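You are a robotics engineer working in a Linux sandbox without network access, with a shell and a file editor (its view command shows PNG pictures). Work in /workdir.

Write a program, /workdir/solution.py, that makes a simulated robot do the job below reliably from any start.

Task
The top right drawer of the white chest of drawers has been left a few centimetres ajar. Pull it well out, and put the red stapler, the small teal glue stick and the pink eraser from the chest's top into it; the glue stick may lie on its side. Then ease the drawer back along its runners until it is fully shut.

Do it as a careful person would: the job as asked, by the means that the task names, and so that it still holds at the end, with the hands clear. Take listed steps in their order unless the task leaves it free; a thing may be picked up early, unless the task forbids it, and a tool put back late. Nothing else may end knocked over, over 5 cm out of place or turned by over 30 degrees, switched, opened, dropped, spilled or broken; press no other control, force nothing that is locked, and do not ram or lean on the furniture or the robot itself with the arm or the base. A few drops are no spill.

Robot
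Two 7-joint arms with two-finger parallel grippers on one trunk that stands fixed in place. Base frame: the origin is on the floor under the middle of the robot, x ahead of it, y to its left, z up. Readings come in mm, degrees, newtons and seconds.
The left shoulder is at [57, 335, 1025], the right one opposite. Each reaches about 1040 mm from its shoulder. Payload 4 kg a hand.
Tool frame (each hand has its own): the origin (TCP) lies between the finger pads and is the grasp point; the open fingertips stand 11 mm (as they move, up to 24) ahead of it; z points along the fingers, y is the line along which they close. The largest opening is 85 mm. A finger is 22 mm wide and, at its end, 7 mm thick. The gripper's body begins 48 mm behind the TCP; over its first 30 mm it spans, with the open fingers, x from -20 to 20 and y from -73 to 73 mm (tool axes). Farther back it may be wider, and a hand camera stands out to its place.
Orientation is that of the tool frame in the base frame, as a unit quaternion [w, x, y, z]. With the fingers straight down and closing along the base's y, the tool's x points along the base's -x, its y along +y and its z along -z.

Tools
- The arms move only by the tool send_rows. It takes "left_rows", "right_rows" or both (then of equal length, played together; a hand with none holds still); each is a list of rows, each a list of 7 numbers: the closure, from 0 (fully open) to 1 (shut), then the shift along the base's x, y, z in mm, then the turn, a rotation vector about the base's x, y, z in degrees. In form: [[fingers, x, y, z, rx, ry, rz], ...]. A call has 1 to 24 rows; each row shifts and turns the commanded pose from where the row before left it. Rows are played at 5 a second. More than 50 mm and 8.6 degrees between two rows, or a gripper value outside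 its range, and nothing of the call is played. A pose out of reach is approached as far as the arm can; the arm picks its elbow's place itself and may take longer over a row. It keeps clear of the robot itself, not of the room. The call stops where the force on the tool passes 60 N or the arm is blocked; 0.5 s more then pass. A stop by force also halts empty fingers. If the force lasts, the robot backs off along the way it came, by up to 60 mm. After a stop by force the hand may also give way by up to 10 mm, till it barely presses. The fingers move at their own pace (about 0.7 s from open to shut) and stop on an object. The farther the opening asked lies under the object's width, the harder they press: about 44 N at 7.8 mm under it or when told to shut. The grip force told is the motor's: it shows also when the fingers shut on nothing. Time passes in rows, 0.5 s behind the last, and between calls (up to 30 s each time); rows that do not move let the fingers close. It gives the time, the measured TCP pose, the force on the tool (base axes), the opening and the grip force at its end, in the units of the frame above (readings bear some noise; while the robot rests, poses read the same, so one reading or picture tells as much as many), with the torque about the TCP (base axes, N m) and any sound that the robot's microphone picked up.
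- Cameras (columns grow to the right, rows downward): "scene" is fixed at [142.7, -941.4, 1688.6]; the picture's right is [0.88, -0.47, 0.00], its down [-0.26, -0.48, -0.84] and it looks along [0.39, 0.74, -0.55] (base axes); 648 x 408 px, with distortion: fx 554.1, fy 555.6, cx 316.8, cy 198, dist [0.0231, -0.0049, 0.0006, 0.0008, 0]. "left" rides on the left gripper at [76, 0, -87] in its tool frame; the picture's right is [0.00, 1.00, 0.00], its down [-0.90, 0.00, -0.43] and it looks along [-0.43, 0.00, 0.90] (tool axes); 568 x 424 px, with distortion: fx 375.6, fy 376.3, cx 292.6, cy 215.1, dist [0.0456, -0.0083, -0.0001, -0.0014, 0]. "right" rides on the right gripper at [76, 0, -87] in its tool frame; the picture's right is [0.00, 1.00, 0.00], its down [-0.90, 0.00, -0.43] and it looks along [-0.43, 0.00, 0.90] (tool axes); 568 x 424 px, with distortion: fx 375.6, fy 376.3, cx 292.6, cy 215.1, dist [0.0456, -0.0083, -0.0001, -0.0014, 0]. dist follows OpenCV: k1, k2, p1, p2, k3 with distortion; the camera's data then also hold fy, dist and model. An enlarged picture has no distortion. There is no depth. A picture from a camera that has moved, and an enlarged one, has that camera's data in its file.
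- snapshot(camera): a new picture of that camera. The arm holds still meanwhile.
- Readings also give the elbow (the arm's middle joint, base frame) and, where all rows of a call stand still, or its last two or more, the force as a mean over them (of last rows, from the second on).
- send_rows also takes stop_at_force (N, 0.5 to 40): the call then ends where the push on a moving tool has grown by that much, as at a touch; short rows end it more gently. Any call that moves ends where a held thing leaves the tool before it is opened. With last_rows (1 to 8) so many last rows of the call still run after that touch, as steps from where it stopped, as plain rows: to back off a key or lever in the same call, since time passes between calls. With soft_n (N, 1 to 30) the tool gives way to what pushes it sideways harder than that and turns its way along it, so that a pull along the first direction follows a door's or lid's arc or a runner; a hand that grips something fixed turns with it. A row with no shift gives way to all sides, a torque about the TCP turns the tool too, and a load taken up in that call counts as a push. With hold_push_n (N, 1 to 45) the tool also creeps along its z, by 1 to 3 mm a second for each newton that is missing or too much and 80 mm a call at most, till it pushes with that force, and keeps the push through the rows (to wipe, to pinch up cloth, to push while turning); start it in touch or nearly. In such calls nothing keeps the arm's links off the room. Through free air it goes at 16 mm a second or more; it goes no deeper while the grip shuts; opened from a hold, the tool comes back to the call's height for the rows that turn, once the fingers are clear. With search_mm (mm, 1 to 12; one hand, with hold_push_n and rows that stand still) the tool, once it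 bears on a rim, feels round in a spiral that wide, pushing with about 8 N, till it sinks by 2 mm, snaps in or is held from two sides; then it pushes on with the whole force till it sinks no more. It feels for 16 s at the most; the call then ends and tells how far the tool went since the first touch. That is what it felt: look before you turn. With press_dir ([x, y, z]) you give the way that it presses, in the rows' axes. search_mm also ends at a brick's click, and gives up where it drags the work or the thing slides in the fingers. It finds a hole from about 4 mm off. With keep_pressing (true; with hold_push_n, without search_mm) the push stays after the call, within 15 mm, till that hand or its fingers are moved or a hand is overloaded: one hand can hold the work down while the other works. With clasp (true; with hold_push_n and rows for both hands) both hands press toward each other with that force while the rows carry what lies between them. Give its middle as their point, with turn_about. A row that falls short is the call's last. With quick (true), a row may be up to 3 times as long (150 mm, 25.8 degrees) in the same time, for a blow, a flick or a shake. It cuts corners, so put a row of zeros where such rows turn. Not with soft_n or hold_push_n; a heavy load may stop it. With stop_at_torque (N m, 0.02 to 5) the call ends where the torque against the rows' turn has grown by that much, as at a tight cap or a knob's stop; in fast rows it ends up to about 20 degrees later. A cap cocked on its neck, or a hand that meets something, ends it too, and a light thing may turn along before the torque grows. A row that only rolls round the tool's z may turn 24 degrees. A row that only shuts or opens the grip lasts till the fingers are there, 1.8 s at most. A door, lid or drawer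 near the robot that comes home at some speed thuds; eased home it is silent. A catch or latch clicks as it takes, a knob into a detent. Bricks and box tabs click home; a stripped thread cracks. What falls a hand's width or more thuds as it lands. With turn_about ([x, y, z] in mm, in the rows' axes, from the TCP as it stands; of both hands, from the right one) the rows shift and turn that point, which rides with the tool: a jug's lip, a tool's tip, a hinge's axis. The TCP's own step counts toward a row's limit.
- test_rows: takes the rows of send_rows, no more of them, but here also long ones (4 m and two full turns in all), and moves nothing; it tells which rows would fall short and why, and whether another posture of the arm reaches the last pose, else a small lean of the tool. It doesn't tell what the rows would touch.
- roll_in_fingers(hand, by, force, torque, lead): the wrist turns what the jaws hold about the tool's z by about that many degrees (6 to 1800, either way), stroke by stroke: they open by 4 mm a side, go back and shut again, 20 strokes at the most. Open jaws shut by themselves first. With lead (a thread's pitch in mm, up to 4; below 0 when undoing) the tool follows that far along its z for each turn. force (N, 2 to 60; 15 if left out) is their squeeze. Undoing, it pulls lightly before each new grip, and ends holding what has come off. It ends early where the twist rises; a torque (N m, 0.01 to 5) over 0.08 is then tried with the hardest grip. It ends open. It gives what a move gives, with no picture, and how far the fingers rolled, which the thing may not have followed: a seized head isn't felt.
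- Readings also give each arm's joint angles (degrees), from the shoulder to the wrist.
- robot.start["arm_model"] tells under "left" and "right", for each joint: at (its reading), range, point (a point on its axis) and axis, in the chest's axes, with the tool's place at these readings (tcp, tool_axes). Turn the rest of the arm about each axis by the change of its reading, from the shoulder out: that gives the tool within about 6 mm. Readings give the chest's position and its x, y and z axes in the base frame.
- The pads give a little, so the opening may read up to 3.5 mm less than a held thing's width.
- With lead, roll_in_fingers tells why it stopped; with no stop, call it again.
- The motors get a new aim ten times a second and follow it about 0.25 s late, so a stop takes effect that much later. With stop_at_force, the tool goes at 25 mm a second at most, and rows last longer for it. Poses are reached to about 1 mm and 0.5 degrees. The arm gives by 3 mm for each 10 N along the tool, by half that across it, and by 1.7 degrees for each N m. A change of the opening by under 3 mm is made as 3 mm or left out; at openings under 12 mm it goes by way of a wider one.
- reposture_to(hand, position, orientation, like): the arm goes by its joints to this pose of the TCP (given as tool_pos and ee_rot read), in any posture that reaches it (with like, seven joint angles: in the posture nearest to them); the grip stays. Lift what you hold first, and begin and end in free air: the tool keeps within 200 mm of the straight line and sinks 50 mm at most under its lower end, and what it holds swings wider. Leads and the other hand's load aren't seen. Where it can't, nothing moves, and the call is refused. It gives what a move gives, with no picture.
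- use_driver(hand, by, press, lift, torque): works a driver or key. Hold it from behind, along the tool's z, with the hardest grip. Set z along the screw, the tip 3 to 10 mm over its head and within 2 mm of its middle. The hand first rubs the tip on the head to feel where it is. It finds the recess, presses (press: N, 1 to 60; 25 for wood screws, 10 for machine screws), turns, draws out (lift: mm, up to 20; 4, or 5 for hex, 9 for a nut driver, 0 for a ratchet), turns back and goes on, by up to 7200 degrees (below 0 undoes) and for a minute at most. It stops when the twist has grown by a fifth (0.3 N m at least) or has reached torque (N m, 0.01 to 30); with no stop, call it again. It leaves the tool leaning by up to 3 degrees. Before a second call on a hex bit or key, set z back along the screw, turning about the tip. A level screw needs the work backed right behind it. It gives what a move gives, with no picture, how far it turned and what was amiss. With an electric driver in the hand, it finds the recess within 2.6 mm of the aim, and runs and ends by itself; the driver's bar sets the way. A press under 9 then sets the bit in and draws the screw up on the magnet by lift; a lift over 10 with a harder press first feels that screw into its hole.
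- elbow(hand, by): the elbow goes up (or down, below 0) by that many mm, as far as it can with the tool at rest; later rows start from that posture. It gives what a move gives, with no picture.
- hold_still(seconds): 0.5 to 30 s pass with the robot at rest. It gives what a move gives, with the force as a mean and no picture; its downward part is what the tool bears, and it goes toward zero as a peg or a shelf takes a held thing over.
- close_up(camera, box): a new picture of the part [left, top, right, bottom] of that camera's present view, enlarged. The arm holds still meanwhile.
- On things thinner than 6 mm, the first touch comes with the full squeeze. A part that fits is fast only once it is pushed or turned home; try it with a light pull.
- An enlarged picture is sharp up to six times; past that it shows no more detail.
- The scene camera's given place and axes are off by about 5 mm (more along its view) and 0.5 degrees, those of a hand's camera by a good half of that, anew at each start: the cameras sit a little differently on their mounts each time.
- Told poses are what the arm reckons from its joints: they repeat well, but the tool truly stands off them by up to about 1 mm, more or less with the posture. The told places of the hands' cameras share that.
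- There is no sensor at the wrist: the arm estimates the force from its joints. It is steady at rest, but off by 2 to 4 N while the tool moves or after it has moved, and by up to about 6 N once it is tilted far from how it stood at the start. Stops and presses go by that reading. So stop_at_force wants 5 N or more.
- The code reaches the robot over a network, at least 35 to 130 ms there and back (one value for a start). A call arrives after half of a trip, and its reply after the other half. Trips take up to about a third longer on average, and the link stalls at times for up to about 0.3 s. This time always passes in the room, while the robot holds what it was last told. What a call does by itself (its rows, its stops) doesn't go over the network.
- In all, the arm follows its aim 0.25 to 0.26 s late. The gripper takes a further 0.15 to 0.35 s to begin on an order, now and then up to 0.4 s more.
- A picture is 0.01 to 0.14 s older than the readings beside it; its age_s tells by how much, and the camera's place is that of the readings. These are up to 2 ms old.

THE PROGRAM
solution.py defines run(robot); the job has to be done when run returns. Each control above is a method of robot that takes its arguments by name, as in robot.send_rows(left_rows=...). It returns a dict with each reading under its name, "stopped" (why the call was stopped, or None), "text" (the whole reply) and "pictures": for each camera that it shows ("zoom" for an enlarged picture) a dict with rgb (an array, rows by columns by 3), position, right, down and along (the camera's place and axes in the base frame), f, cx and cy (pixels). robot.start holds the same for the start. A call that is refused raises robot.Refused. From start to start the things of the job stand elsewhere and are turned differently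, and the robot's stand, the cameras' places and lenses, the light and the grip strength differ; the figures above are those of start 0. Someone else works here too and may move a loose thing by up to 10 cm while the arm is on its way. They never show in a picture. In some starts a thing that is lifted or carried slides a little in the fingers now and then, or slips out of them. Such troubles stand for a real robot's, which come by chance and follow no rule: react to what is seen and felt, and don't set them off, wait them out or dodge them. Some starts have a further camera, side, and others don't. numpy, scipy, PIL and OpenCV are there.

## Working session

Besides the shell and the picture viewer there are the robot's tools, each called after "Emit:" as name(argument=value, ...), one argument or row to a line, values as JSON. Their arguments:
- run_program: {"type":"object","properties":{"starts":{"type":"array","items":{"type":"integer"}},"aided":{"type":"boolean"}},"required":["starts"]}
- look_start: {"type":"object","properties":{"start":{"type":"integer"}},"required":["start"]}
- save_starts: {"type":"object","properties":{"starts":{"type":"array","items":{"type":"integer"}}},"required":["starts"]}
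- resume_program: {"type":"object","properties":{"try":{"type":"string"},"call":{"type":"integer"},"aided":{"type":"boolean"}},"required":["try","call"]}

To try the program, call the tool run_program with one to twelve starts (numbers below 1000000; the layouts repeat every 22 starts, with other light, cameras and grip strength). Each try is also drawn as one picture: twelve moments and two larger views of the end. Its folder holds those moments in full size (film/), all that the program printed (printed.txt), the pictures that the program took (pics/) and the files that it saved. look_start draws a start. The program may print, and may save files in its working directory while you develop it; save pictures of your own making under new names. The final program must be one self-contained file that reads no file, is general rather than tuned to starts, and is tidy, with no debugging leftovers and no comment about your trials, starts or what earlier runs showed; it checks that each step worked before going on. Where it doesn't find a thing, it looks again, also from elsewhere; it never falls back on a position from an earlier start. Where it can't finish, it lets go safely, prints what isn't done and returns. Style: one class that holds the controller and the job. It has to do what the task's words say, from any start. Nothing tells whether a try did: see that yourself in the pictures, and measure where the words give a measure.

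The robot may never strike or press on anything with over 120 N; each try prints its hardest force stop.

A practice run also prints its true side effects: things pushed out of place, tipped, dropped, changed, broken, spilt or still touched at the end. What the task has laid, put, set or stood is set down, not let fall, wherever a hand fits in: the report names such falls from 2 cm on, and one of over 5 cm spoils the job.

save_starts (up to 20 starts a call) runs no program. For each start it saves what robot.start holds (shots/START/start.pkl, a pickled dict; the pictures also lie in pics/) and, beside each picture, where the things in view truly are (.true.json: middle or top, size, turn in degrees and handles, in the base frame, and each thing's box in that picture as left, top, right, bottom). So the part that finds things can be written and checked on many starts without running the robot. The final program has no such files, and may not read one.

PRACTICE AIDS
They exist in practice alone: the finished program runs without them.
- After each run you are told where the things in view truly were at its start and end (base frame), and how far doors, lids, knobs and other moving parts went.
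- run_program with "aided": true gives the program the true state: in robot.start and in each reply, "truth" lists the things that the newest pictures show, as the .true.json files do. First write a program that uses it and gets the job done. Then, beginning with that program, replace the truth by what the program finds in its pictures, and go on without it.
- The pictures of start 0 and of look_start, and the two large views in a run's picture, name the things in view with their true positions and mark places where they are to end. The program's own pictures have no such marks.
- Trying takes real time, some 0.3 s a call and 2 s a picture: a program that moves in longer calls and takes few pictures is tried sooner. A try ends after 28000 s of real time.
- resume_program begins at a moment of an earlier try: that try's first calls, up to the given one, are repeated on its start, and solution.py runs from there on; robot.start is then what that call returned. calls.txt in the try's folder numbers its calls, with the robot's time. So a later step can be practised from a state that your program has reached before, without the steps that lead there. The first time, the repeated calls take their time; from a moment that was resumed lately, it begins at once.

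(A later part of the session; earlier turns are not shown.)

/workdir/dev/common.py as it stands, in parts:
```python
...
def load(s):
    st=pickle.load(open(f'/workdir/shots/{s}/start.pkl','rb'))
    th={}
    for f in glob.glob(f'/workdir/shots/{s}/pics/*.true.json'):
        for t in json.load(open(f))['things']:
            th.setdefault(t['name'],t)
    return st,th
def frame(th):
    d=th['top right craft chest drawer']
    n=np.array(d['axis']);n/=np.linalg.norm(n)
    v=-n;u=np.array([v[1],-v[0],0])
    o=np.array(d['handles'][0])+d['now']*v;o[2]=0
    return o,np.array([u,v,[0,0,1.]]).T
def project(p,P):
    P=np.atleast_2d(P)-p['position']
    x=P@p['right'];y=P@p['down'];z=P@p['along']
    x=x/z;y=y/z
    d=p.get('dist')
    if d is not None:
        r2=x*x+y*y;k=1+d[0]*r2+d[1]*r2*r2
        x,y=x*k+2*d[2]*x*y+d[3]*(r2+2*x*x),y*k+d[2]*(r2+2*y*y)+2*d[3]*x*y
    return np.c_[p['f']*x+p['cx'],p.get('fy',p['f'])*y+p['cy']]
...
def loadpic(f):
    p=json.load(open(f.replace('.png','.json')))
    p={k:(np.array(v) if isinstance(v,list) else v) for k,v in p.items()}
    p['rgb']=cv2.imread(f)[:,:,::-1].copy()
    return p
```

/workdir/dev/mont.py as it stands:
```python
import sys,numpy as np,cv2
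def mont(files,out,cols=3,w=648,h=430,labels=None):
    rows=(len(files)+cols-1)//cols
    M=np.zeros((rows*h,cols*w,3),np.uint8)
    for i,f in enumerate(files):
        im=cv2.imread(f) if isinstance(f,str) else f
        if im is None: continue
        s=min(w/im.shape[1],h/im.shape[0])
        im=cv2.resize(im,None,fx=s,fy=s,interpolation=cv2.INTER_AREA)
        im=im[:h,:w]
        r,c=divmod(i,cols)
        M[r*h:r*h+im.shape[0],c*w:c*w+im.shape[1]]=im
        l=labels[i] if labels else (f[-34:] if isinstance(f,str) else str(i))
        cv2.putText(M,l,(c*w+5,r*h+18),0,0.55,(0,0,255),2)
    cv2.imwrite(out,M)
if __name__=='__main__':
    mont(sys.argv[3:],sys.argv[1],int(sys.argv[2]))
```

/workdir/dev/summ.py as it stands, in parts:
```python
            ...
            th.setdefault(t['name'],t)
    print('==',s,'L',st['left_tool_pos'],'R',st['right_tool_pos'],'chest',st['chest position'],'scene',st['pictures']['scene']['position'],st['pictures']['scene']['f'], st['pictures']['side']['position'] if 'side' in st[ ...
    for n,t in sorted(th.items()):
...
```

View /workdir/dev/m1.png

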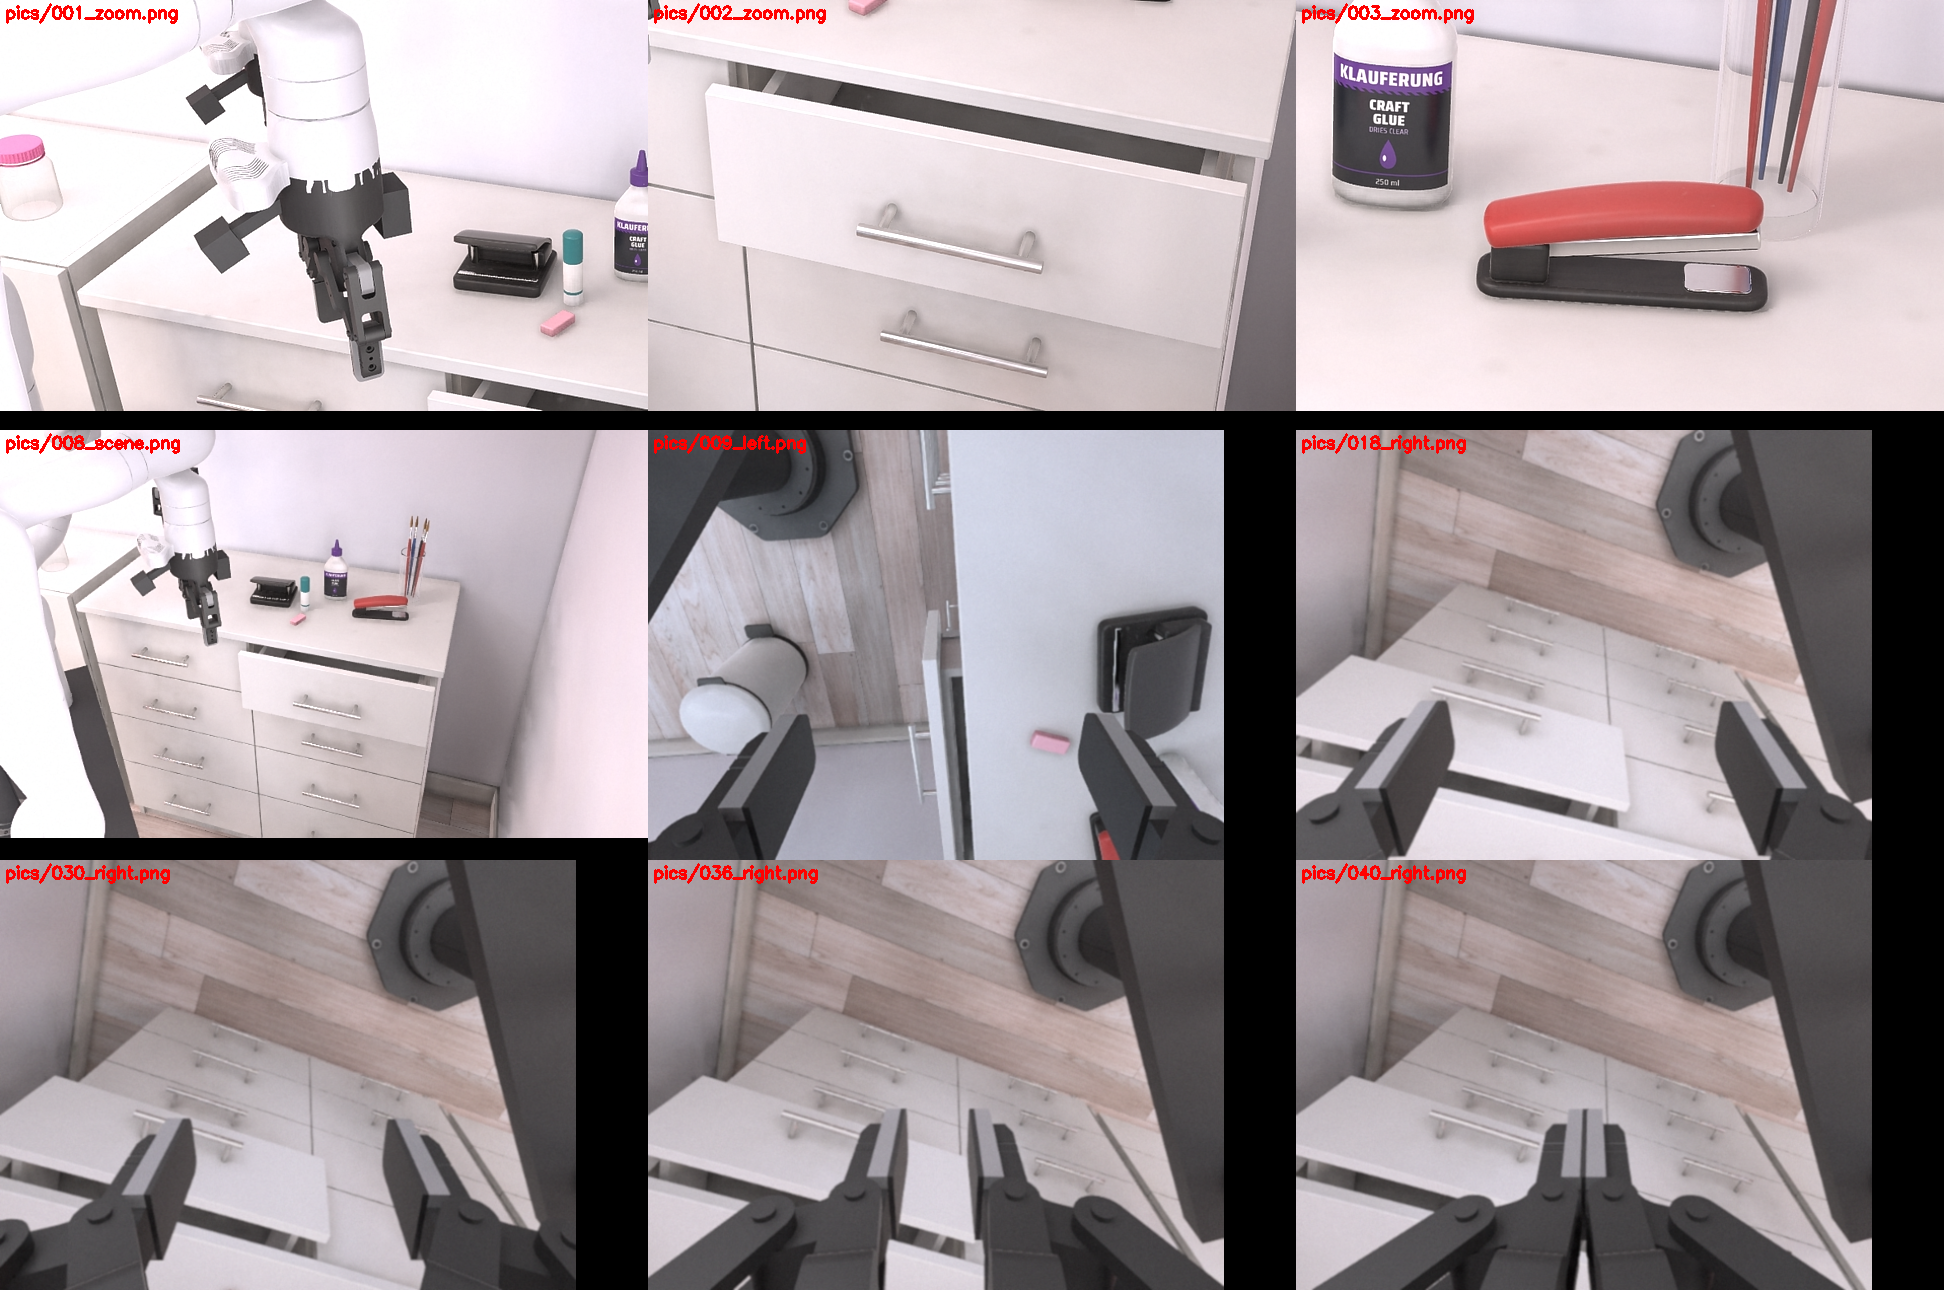

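```bash
cd /workdir/dev; cat > a2.py <<'E'
from common import *
def rect(p,o,R,G):
    P=G.reshape(-1,3)@R.T+o
    uv=project(p,P).reshape(G.shape[0],G.shape[1],2).astype(np.float32)
    ok=((P-p['position'])@p['along']).reshape(G.shape[:2])>50
    x=(P-p['position']);r=np.hypot(x@p['right'],x@p['down'])/(x@p['along']);ok&=(r<1.3).reshape(ok.shape)
    im=cv2.remap(p['rgb'],uv[...,0],uv[...,1],cv2.INTER_LINEAR).astype(np.float32)
    h,w=p['rgb'].shape[:2]
    ok&=(uv[...,0]>0)&(uv[...,0]<w-1)&(uv[...,1]>0)&(uv[...,1]<h-1)
    im[~ok]=np.nan
    return im
def grid(im,x0,y0,sx,sy,step=100):
    im=np.ascontiguousarray(im)
    for x in range(-1500,1500,step):
        c=int((x-x0)/sx)
        if 0<=c<im.shape[1]: cv2.line(im,(c,0),(c,12),(255,0,0));cv2.putText(im,str(x),(c-15,25),0,.4,(255,0,0))
    for y in range(-1500,1500,step):
        c=int((y-y0)/sy)
        if 0<=c<im.shape[0]: cv2.line(im,(0,c),(12,c),(255,0,0));cv2.putText(im,str(y),(14,c+4),0,.4,(255,0,0))
    return im
if __name__=='__main__':
    U,V=np.meshgrid(np.arange(-900,500,1.),np.arange(600,-150,-1.))
    G=np.dstack([U,V,0*U+900]);A=[];B=[]
    U,Z=np.meshgrid(np.arange(-900,500,1.),np.arange(950,300,-1.))
    G2=np.dstack([U,0*U+35,Z])
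    for s in range(22):
        st,th=load(s);o,R=frame(th)
        for c in('scene','side'):
            if c in st['pictures']:
                A.append(rect(st['pictures'][c],o,R,G).mean(2).astype(np.float16));B.append(rect(st['pictures'][c],o,R,G2).mean(2).astype(np.float16))
    f=lambda A:cv2.cvtColor(np.nan_to_num(np.nanmedian(np.array(A),0)).astype(np.uint8),cv2.COLOR_GRAY2BGR)
    cv2.imwrite('m1.png',np.vstack([grid(f(A),-900,600,1,-1),grid(f(B),-900,950,1,-1)]))
E
python3 a2.py 2>/dev/null
```

```text
(no output)
```

View /workdir/dev/m1.png

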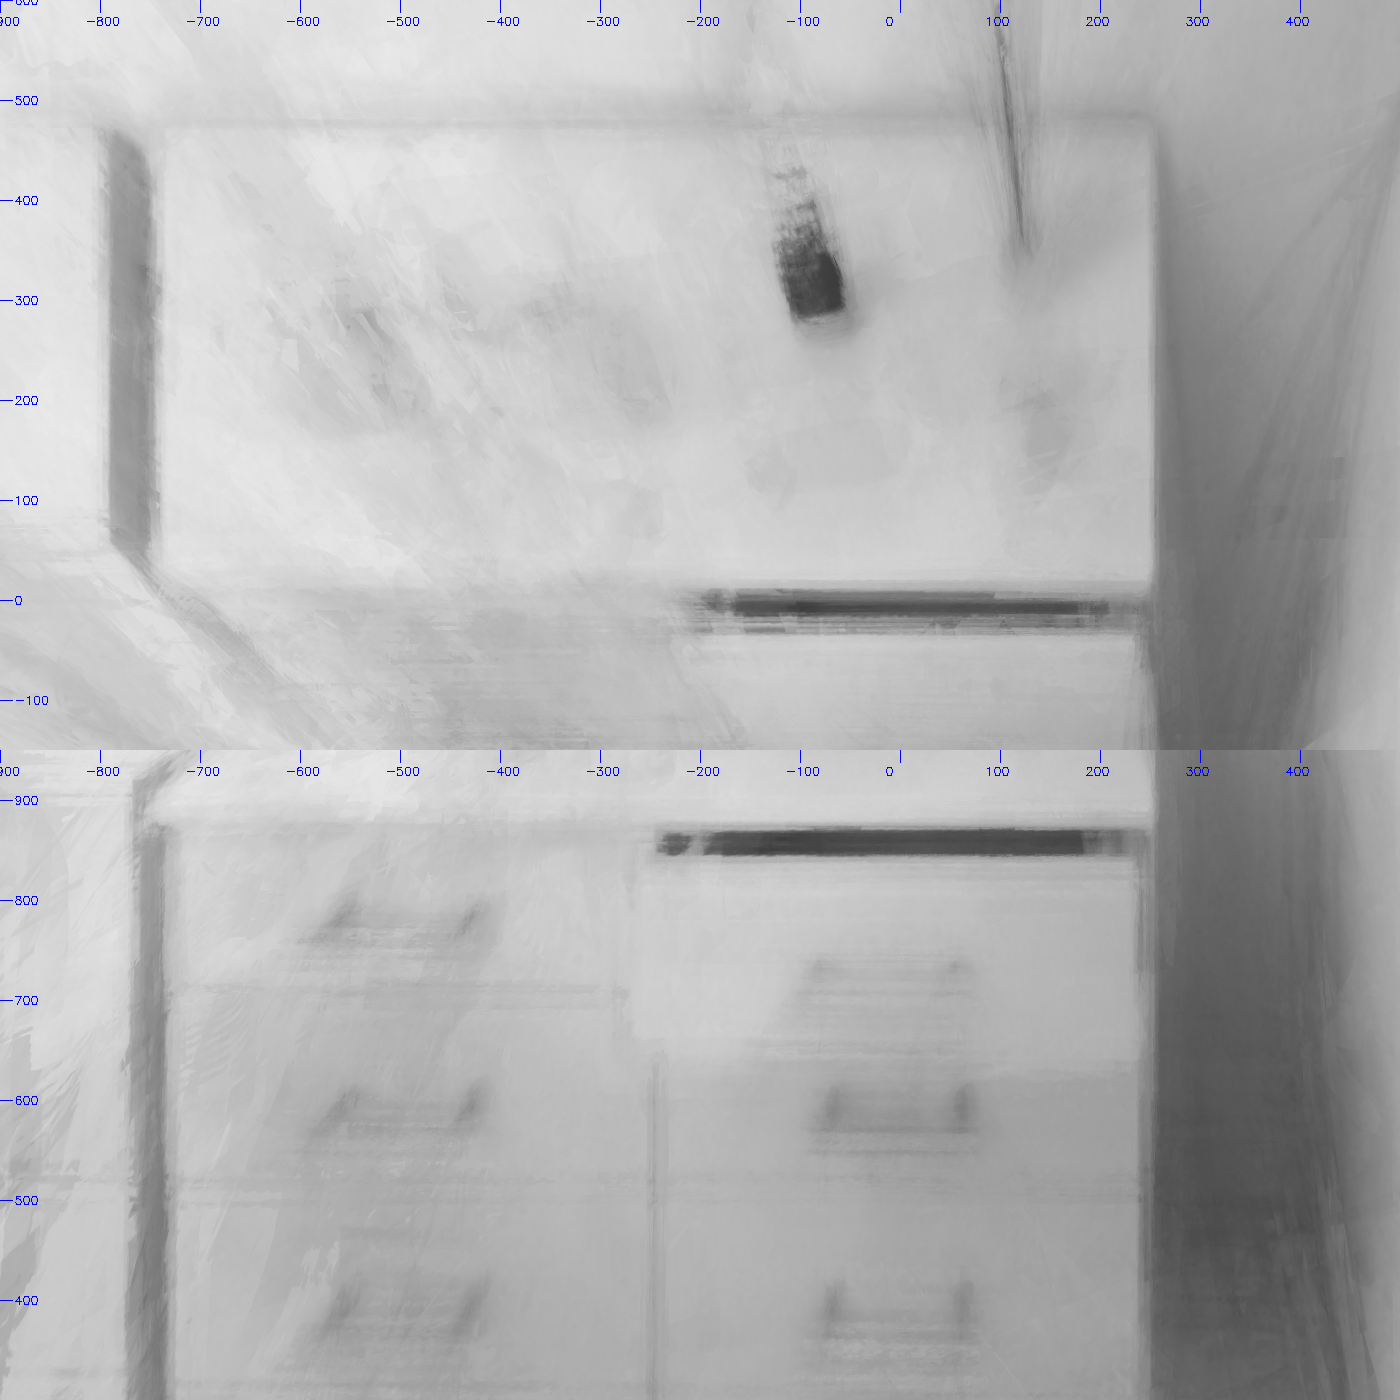

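```bash
cd /workdir/dev; cat > kin.py <<'E'
import numpy as np
from scipy.spatial.transform import Rotation as Rot
class Kin:
    def __init__(s,st,h):
        m=st['arm_model'][h];c=np.array(st['chest position'])
        s.at=np.radians(m['at']);s.pt=np.array(m['point'])+c;s.ax=np.array(m['axis']);s.ax/=np.linalg.norm(s.ax,axis=1)[:,None]
        s.tcp=np.array(m['tcp'])+c;s.R0=np.array(m['tool_axes']).T;s.lim=np.radians(m['range'])
    def fk(s,q):
        R=np.eye(3);t=np.zeros(3);P=[];A=[]
        for i in range(7):
            P.append(R@s.pt[i]+t);A.append(R@s.ax[i])
            Ri=Rot.from_rotvec(s.ax[i]*(q[i]-s.at[i])).as_matrix()
            t=R@(s.pt[i]-Ri@s.pt[i])+t;R=R@Ri
        return R@s.tcp+t,R@s.R0,np.array(P),np.array(A)
E
python3 - <<'E'
from common import *
from kin import *
np.set_printoptions(precision=2,suppress=True)
for s in (0,1,7):
  st,th=load(s)
  for h in('left','right'):
    k=Kin(st,h)
    p,R,P,A=k.fk(np.zeros(7))
    if s==0: print(h,p,R,P,A,sep='\n')
    print(s,h,k.fk(np.radians(st[h+'_joint angles']))[0],st[h+'_tool_pos'],p)
st,th=load(0)
print(Kin(st,'left').fk(np.radians([-33.9, 39.0, -106.6, 67.5, 43.3, 117.5, 175.9]))[0],[429.6, 261.2, 1195.5])
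print(Kin(st,'right').fk(np.radians([-30.6, 41.0, -116.0, 76.1, 43.0, 117.0, 175.9]))[0],[383.0, -219.0, 1185.2])
E
```

```text
left
[  59.96  328.26 2069.42]
[[-1. -0.  0.]
 [ 0. -1. -0.]
 [ 0. -0.  1.]]
[[  59.9   329.8   896.4 ]
 [  59.89  335.12 1024.8 ]
 [  59.9   341.54 1235.18]
 [  59.9   335.12 1445.58]
 [  59.93  328.78 1653.95]
 [  59.97  328.63 1759.92]
 [  59.97  328.35 1927.32]]
[[ 0.  0. -1.]
 [-0.  1.  0.]
 [ 0. -0.  1.]
 [ 0.  1.  0.]
 [-0. -0.  1.]
 [ 0.  1.  0.]
 [ 0. -0.  1.]]
0 left [ 405.17  216.18 1135.2 ] [405.6, 216.6, 1135.2] [  59.96  328.26 2069.42]
right
[  59.84 -328.74 2069.39]
[[-1. -0. -0.]
 [ 0. -1.  0.]
 [-0.  0.  1.]]
[[  59.9  -330.2   896.4 ]
 [  59.87 -335.61 1024.8 ]
 [  59.91 -341.92 1235.14]
 [  59.9  -335.62 1445.58]
 [  59.87 -329.17 1653.99]
 [  59.96 -329.05 1759.89]
 [  59.86 -328.83 1927.29]]
[[ 0.  0.  1.]
 [ 0.  1.  0.]
 [ 0. -0. -1.]
 [ 0.  1. -0.]
 [-0. -0. -1.]
 [ 0.  1.  0.]
 [ 0. -0. -1.]]
0 right [ 340.11 -161.3  1179.5 ] [339.9, -160.7, 1179.1] [  59.84 -328.74 2069.39]
1 left [ 458.9   -26.4  1147.07] [458.8, -25.9, 1147.3] [  59.93  328.49 2069.36]
1 right [ 394.66 -510.48 1145.63] [394.2, -510.5, 1145.8] [  59.99 -328.69 2069.36]
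7 left [ 417.27  423.75 1159.74] [417.3, 423.5, 1159.6] [  59.93  328.68 2069.47]
7 right [ 374.74   35.71 1088.64] [374.5, 35.5, 1088.1] [  59.93 -328.6  2069.44]
[ 429.41  260.68 1195.65] [429.6, 261.2, 1195.5]
[ 383.4  -219.01 1185.09] [383.0, -219.0, 1185.2]
```

```bash
cd /workdir; cat > dev/explib.py <<'E'
import numpy as np, time, pickle
from scipy.spatial.transform import Rotation as Rot
np.set_printoptions(precision=1,suppress=True,linewidth=160)
def ori(tilt,head,spin=0):
    return Rot.from_euler('z',head,degrees=True)*Rot.from_euler('y',-tilt,degrees=True)*Rot.from_euler('x',180,degrees=True)*Rot.from_euler('z',spin,degrees=True)
def ik(h,p,R,sw=0):
    R=R.as_matrix();S=np.array([60,330 if h=='left' else -330,1024.8]);a,b,c=420.8,314.3,309.4
    W=np.array(p)-c*R[:,2];D=np.linalg.norm(W-S);n=(W-S)/D
    e=np.array([0,0,1.])-n[2]*n;e/=np.linalg.norm(e);e=Rot.from_rotvec(n*np.radians(sw)).apply(e)
    l=(a*a-b*b+D*D)/(2*D);E=S+n*l+e*np.sqrt(max(a*a-l*l,1))
    d1=(E-S)/a;d2=(W-E)/np.linalg.norm(W-E);y=np.cross(d1,d2);y/=np.linalg.norm(y)
    R3=np.array([np.cross(y,d1),y,d1]).T;t4=np.arccos(d1@d2)
    def zyz(M,ref):
        t=np.array([np.arctan2(M[1,2],M[0,2]),np.arccos(np.clip(M[2,2],-1,1)),np.arctan2(M[2,1],-M[2,0])])
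        if np.cos(t[0]-ref)<0:t=np.array([t[0]+np.pi,-t[1],t[2]+np.pi])
        return (t+np.pi)%(2*np.pi)-np.pi
    t=np.r_[zyz(R3,np.arctan2(n[1],n[0])),t4,zyz((R3@Rot.from_euler('y',t4).as_matrix()).T@R@np.diag([-1,-1,1]),0)]
    sg=np.array([-1,1,1,1,1,1,1] if h=='left' else [1,1,-1,1,-1,1,-1])
    return np.degrees(t*sg)
class X:
    def __init__(s,robot):
        s.robot=robot;s.r=robot.start;s.g={'left':0.,'right':0.};s.log=[]
        if 'truth' in s.r: s.th={t['name']:t for t in s.r['truth']}
    def pose(s,h):
        q=s.r[h+'_ee_rot'];return np.array(s.r[h+'_tool_pos']),Rot.from_quat([q[1],q[2],q[3],q[0]])
    def show(s,h,tag=''):
        r=s.r;extra=[l for l in r['text'].split('\n') if not l.startswith(('left_','right_','chest','clock')) and 'joints allow' not in l]
        print(tag,h,'t',r['clock'],'p',r[h+'_tool_pos'],'q',r[h+'_joint angles'],'F',r[h+'_contact_force'],'T',r[h+'_wrist_torque'],'w',r[h+'_width'],r[h+'_grasp_force'],'STOP',r['stopped'],extra)
    def move(s,h,p,R=None,w=None,step=40,**kw):
        p0,R0=s.pose(h);R=R0 if R is None else R
        if w is not None: s.g[h]=1-w/85.
        d=np.array(p)-p0;w=(R*R0.inv()).as_rotvec(degrees=True)
        n=int(max(np.linalg.norm(d)/step,np.linalg.norm(w)/8,0))+1
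        rows=[[s.g[h],*(d/n),*(w/n)]]*n;q0=s.r[h+'_joint angles']
        while rows:
            s.r=s.robot.send_rows(**{h+'_rows':rows[:24]},**kw);rows=rows[24:]
            if s.r['stopped']:break
        s.log.append((h,q0,d,w,n,s.r[h+'_joint angles']));s.show(h,'move')
    def rel(s,h,d,**kw): s.move(h,s.pose(h)[0]+np.array(d),**kw)
    def grip(s,h,w):
        s.g[h]=1-w/85.;s.r=s.robot.send_rows(**{h+'_rows':[[s.g[h],0,0,0,0,0,0]]});s.show(h,'grip')
    def go(s,h,p,R,sw=0):
        q=R.as_quat();like=ik(h,p,R,sw);print('like',like)
        try:
            s.r=s.robot.reposture_to(hand=h,position=list(map(float,p)),orientation=[q[3],q[0],q[1],q[2]],like=like.tolist());s.show(h,'go')
        except s.robot.Refused as e: print('REFUSED',e)
    def snap(s,c):
        r=s.robot.snapshot(camera=c)
        if 'truth' in r: s.th.update({t['name']:t for t in r['truth']})
        return r['pictures'][c]
    def zoom(s,c,P,half):
        p=s.r['pictures'][c] if c in s.r.get('pictures',{}) else s.robot.start['pictures'][c]
        d=np.array(P)-p['position'];z=d@p['along'];u=p['f']*(d@p['right'])/z+p['cx'];v=p['f']*(d@p['down'])/z+p['cy'];k=half*p['f']/z
        H,W=p['rgb'].shape[:2]
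        return s.robot.close_up(camera=c,box=[int(max(u-k,0)),int(max(v-k,0)),int(min(u+k,W)),int(min(v+k,H))])['pictures']['zoom']
    def frame(s):
        d=s.th['top right craft chest drawer'];n=np.array(d['axis']);n/=np.linalg.norm(n);v=-n;u=np.array([v[1],-v[0],0])
        s.o=np.array(d['handles'][0])+d['now']*v;s.o[2]=0;s.C=np.array([u,v,[0,0,1.]]).T;s.yaw=np.degrees(np.arctan2(u[1],u[0]))
    def B(s,u,v,z): return s.o+s.C@np.array([u,v,z])
E
cat dev/explib.py - > solution.py <<'E'
def run(robot):
    x=X(robot);x.frame();B=x.B;Y=x.yaw
    x.rel('left',[0,0,100]);x.rel('right',[0,0,60])
    x.go('left',[350,450,1250],ori(0,20))
    x.go('right',[480,-250,1150],ori(0,0))
    cam=np.array(robot.start['pictures']['scene']['position']);P=np.array([480,-250,1130.])
    r=P+[0,0,90]-cam;r/=np.linalg.norm(r);z=np.array([0,0,-1.]);z-=r*(z@r);z/=np.linalg.norm(z)
    R=Rot.from_matrix(np.array([np.cross(-r,z),-r,z]).T)
    x.go('right',P,R);x.zoom('scene',P-110*z,170);poses=[x.pose('right')]
    R=R*Rot.from_euler('z',-90,degrees=True)
    x.go('right',P,R)
    for w in(85,55,30,0):
        x.grip('right',w);x.zoom('scene',P-90*z,140);poses.append(x.pose('right'))
    x.grip('right',85)
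    x.move('right',B(0,-120,1150),ori(20,Y+90));x.snap('right')
    x.move('right',B(0,-100,950),ori(25,Y+90));x.snap('right')
    x.move('right',B(0,-200,850),ori(60,Y+90));x.snap('right')
    x.move('right',B(0,-100,1100),ori(50,Y+90));x.snap('right')
    x.move('right',B(60,80,1000),ori(60,Y+80));x.snap('right')
    x.move('right',B(0,-100,1100),ori(50,Y+90))
    x.move('right',[350,-400,1250],ori(0,0));x.snap('right')
    x.snap('scene')
    x.move('left',B(-300,100,1200),ori(30,Y+30));x.snap('left')
    x.move('left',B(-100,-50,1000),ori(30,Y+0));x.snap('left')
    x.move('left',B(-100,-50,1200),ori(30,Y+0))
    x.move('left',B(60,200,1150),ori(50,Y+20));x.snap('left')
    x.move('left',B(-300,0,1250),ori(50,Y+20));x.snap('left')
    x.move('left',[300,200,1250],ori(0,0));x.snap('left')
    pickle.dump((x.log,[(p,R.as_matrix()) for p,R in poses]),open('log.pkl','wb'))
E
```

```text
(no output)
```

Emit:
run_program(
  starts=[0],
  aided=true,
)

```text
start 0: the program ran to its end; ended at 64 s after 41 calls; force stops 0; side effects: none; picture: runs/004_start0/film.png
truly, at the start (base frame, mm): top right craft chest drawer middle [772.0, 73.0, 768.0], slid to 60.0 (shut 0.0, open 343.0); glue stick middle [722.0, 214.0, 948.0], turned 158.0 degrees; top right craft chest drawer inside top [813.0, 115.0, 730.0], turned -45.0 degrees; stapler middle [884.0, 92.0, 916.0], turned 146.0 degrees; eraser middle [678.0, 169.0, 906.0], turned -155.0 degrees; hole punch lever middle [669.0, 307.0, 958.0], turned to -0.0 degrees (shut 0.0, open 16.0); hole punch middle [675.0, 315.0, 919.0], turned -40.0 degrees; top left craft chest drawer middle [469.0, 461.0, 768.0], slid to 0.0 (shut 0.0, open 343.0)
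truly, at the end (base frame, mm): top right craft chest drawer middle [772.0, 73.0, 768.0], slid to 60.0 (shut 0.0, open 343.0); glue stick middle [722.0, 214.0, 948.0], turned 158.0 degrees; top right craft chest drawer inside top [813.0, 115.0, 730.0], turned -45.0 degrees; stapler middle [884.0, 92.0, 916.0], turned 146.0 degrees; eraser middle [678.0, 169.0, 906.0], turned -155.0 degrees
truly, parts that move: top right craft chest drawer slides from 0 (shut) to 343 (open) mm: 60 at the start, 60 to 60 on the way, 60 at the end; hole punch lever turns from 0 (shut) to 16 (open) degrees: -0 at the start, -0 to -0 on the way, -0 at the end; top left craft chest drawer slides from 0 (shut) to 343 (open) mm: 0 at the start, 0 to 0 on the way, 0 at the end; stapler arm turns from 0 (shut) to 9 (open) degrees: -0 at the start, -0 to -0 on the way, -0 at the end; second right craft chest drawer slides from 0 (shut) to 343 (open) mm: 0 at the start, 0 to 0 on the way, 0 at the end
w 55.2 0.1 STOP None []
grip right t 30.0 p [479.8, -250.1, 1129.8] q [23.9, 32.4, -0.9, 54.9, 21.8, 116.2, 45.0] F [0.5, 0.8, -1.4] T [-0.27, 0.1, 0.07] w 30.4 0.1 STOP None []
grip right t 31.5 p [479.8, -250.1, 1129.8] q [23.9, 32.4, -0.9, 54.9, 21.8, 116.2, 45.0] F [0.5, 0.7, -1.4] T [-0.25, 0.11, 0.06] w 0.0 33.1 STOP None []
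grip right t 33.3 p [479.8, -250.1, 1129.8] q [23.9, 32.4, -0.9, 54.9, 21.8, 116.2, 45.0] F [0.5, 0.9, -1.4] T [-0.26, 0.1, 0.07] w 85.2 0.0 STOP None []
move right t 35.3 p [597.6, -101.5, 1151.0] q [15.5, 25.0, -5.4, 58.5, -5.8, 78.6, 25.1] F [0.1, 0.7, -1.4] T [-0.06, 0.01, 0.13] w 85.2 0.0 STOP None []
move right t 37.2 p [612.2, -87.2, 949.8] q [11.8, 30.7, -9.2, 89.9, -10.3, 37.3, 32.9] F [-1.0, 0.0, -1.5] T [-0.01, -0.05, 0.11] w 85.2 0.0 STOP None []
move right t 39.4 p [541.2, -158.8, 849.6] q [-43.5, 68.2, -59.9, 134.6, 2.0, -35.3, 68.8] F [-0.4, 0.5, -2.1] T [0.27, -0.27, -0.04] w 85.2 0.0 STOP None []
move right t 42.2 p [611.8, -87.1, 1099.1] q [-25.3, 21.6, -49.0, 99.6, -18.8, 21.6, 45.0] F [-1.0, 2.3, -2.9] T [0.01, -0.29, -0.08] w 85.2 0.0 STOP None []
move right t 44.1 p [782.1, -2.6, 999.7] q [2.4, 45.2, -29.0, 83.6, -14.7, -2.6, 37.8] F [0.6, 0.4, -1.3] T [0.0, -0.19, 0.16] w 85.2 0.1 STOP None []
move right t 46.7 p [611.7, -86.4, 1100.7] q [-24.1, 20.9, -47.5, 99.4, -19.5, 22.0, 45.0] F [-1.3, 1.9, -0.5] T [-0.03, -0.02, -0.14] w 85.2 0.1 STOP None []
move right t 49.5 p [350.2, -400.5, 1250.4] q [-37.9, 1.5, -24.6, 67.3, 0.3, 111.2, 13.6] F [-0.4, 0.5, -1.5] T [-0.13, 0.05, -0.06] w 85.2 0.1 STOP None []
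move left t 51.7 p [541.0, 265.8, 1200.5] q [-13.9, 3.3, -19.0, 82.6, -4.7, 64.9, 11.1] F [-1.4, 0.1, -1.6] T [0.2, -0.26, -0.02] w 85.2 0.1 STOP None []
move left t 54.3 p [576.2, 19.2, 999.4] q [8.4, 26.7, -26.4, 92.0, 6.7, 34.4, 11.3] F [-0.8, -0.7, 0.6] T [0.34, -0.26, 0.04] w 85.2 0.0 STOP None []
move left t 56.1 p [576.3, 19.7, 1200.3] q [9.0, 22.2, -29.6, 60.9, 5.6, 69.7, 10.6] F [-2.6, -1.7, -1.3] T [0.41, -0.3, 0.21] w 85.2 0.1 STOP None []
move left t 58.5 p [866.0, 82.2, 1149.9] q [7.4, 46.2, -19.8, 39.9, 8.5, 45.8, 7.4] F [-1.0, 0.2, -0.8] T [0.19, -0.25, 0.03] w 85.2 0.1 STOP None []
move left t 61.5 p [469.6, 194.8, 1249.9] q [-20.9, -17.3, -19.4, 102.4, -32.4, 50.0, 35.8] F [-2.5, -0.7, -0.3] T [0.32, -0.38, 0.16] w 85.2 0.0 STOP None []
move left t 63.5 p [300.4, 200.6, 1250.4] q [-31.5, -2.6, -54.1, 70.0, -2.5, 111.5, -23.5] F [0.3, -0.9, -0.4] T [0.33, 0.05, -0.07] w 85.2 0.0 STOP None []
```

```bash
cd /workdir/runs/004_start0; ls . pics; head -16 printed.txt; python3 ../../dev/mont.py ../../dev/m1.png 3 $(ls pics/*zoom.png)
```

```text
.:
calls.txt
film
film.png
log.pkl
pics
printed.txt
solution.py

pics:
000_left.json
000_left.png
000_right.json
000_right.png
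000_scene.json
000_scene.png
008_zoom.json
008_zoom.png
012_zoom.json
012_zoom.png
014_zoom.json
014_zoom.png
016_zoom.json
016_zoom.png
018_zoom.json
018_zoom.png
022_right.json
022_right.png
024_right.json
024_right.png
027_right.json
027_right.png
029_right.json
029_right.png
031_right.json
031_right.png
035_right.json
035_right.png
036_scene.json
036_scene.png
038_left.json
038_left.png
040_left.json
040_left.png
044_left.json
044_left.png
047_left.json
047_left.png
049_left.json
049_left.png
move left t 1.2 p [405.1, 216.8, 1235.1] q [-20.8, 15.6, -58.5, 60.3, 14.2, 110.6, 148.4] F [-2.7, -0.8, 0.2] T [0.35, -0.54, 0.1] w 85.2 0.0 STOP None []
move right t 2.1 p [339.9, -161.0, 1239.0] q [33.7, 3.9, 3.1, 66.7, -0.2, 109.2, 149.3] F [0.2, 0.4, -1.9] T [-0.02, 0.11, -0.04] w 85.2 0.0 STOP None []
like [-22.5   2.9   0.   65.8   0.  111.3   2.5]
go left t 10.2 p [349.5, 449.8, 1249.6] q [-28.4, 3.0, -6.4, 65.7, 0.6, 111.3, 2.2] F [-1.3, -0.9, 0.7] T [0.23, -0.22, -0.04] w 85.2 0.0 STOP None []
like [ 10.8  15.8  -0.   68.8  -0.   95.4 -10.8]
go right t 19.0 p [480.6, -249.9, 1149.9] q [11.8, 15.9, 2.0, 68.6, -0.8, 95.6, -10.0] F [-0.1, 0.2, -2.0] T [-0.04, 0.07, 0.25] w 85.2 0.0 STOP None []
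like [ 24.6  32.4  -0.   55.   21.6 116.1 -45.1]
go right t 21.4 p [479.9, -249.8, 1130.0] q [25.3, 32.4, 1.9, 54.8, 20.7, 116.0, -44.0] F [2.4, 0.5, -1.8] T [-0.15, 0.27, -0.11] w 85.2 0.1 STOP None []
like [ 24.6  32.4  -0.   55.   21.6 116.1  44.9]
go right t 26.8 p [479.8, -249.8, 1129.5] q [24.1, 32.2, -0.9, 55.3, 22.0, 115.8, 44.6] F [1.2, 1.5, -1.1] T [-0.33, 0.11, 0.02] w 85.2 0.1 STOP None []
grip right t 27.5 p [479.8, -250.1, 1129.8] q [24.1, 32.2, -0.8, 55.3, 22.0, 115.8, 44.6] F [1.2, 1.3, -1.0] T [-0.29, 0.1, 0.02] w 85.2 0.1 STOP None []
grip right t 28.8 p [479.9, -250.1, 1129.8] q [23.9, 32.4, -0.9, 54.9, 21.8, 116.2, 45.0] F [0.3, 0.9, -1.0] T [-0.24, 0.07, 0.08] w 55.2 0.1 STOP None []
grip right t 30.0 p [479.8, -250.1, 1129.8] q [23.9, 32.4, -0.9, 54.9, 21.8, 116.2, 45.0] F [0.5, 0.8, -1.4] T [-0.27, 0.1, 0.07] w 30.4 0.1 STOP None []
grip right t 31.5 p [479.8, -250.1, 1129.8] q [23.9, 32.4, -0.9, 54.9, 21.8, 116.2, 45.0] F [0.5, 0.7, -1.4] T [-0.25, 0.11, 0.06] w 0.0 33.1 STOP None []
grip right t 33.3 p [479.8, -250.1, 1129.8] q [23.9, 32.4, -0.9, 54.9, 21.8, 116.2, 45.0] F [0.5, 0.9, -1.4] T [-0.26, 0.1, 0.07] w 85.2 0.0 STOP None []
move right t 35.3 p [597.6, -101.5, 1151.0] q [15.5, 25.0, -5.4, 58.5, -5.8, 78.6, 25.1] F [0.1, 0.7, -1.4] T [-0.06, 0.01, 0.13] w 85.2 0.0 STOP None []
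```

View /workdir/dev/m1.png

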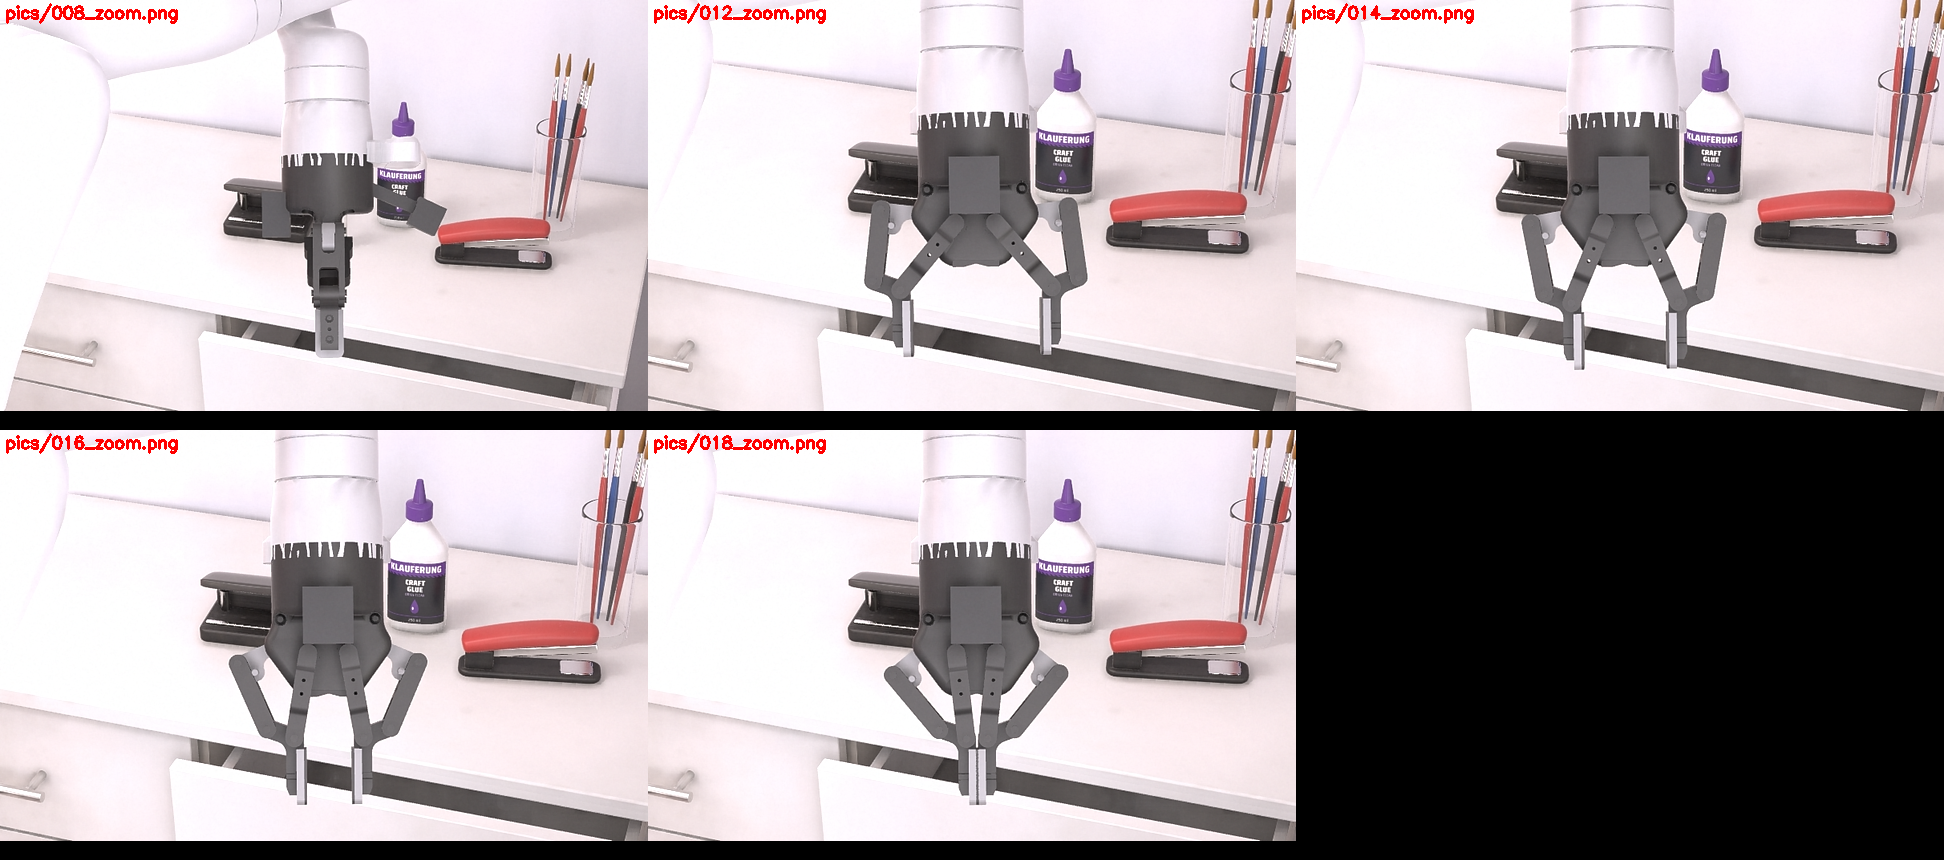

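```bash
cd /workdir/dev; cat > a3.py <<'E'
from common import *
from a2 import rect,grid
log,poses=pickle.load(open('../runs/004_start0/log.pkl','rb'))
ims=[]
for i,(n,(p,R)) in enumerate(zip(['008','012','014','016','018'],poses)):
    pic=loadpic(f'../runs/004_start0/pics/{n}_zoom.png')
    if i==0: A,Z=np.meshgrid(np.arange(-90,130,.4),np.arange(-300,40,.4));G=np.dstack([A,0*A,Z]);x0=-90
    else: A,Z=np.meshgrid(np.arange(-85,85,.4),np.arange(-300,40,.4));G=np.dstack([0*A,A,Z]);x0=-85
    im=np.nan_to_num(rect(pic,p,R,G)).astype(np.uint8)[:,:,::-1].copy()
    for a in range(-100,140,20):
        c=int((a-x0)/.4);cv2.line(im,(c,0),(c,im.shape[0]),(255,200,0),1);cv2.putText(im,str(a),(c-12,12),0,.4,(0,0,255))
    for z in range(-300,40,20):
        c=int((z+300)/.4);cv2.line(im,(0,c),(im.shape[1],c),(255,200,0),1);cv2.putText(im,str(z),(0,c-2),0,.4,(0,0,255))
    ims.append(im)
cv2.imwrite('m1.png',np.hstack([ims[0],ims[1],ims[3],ims[4]]))
E
python3 a3.py; cd ../runs/004_start0; python3 ../../dev/mont.py ../../dev/m2.png 3 pics/0{22,24,27,29,31,35}_right.png pics/0{38,40,44,47,49}_left.png pics/036_scene.png
```

```text
(no output)
```

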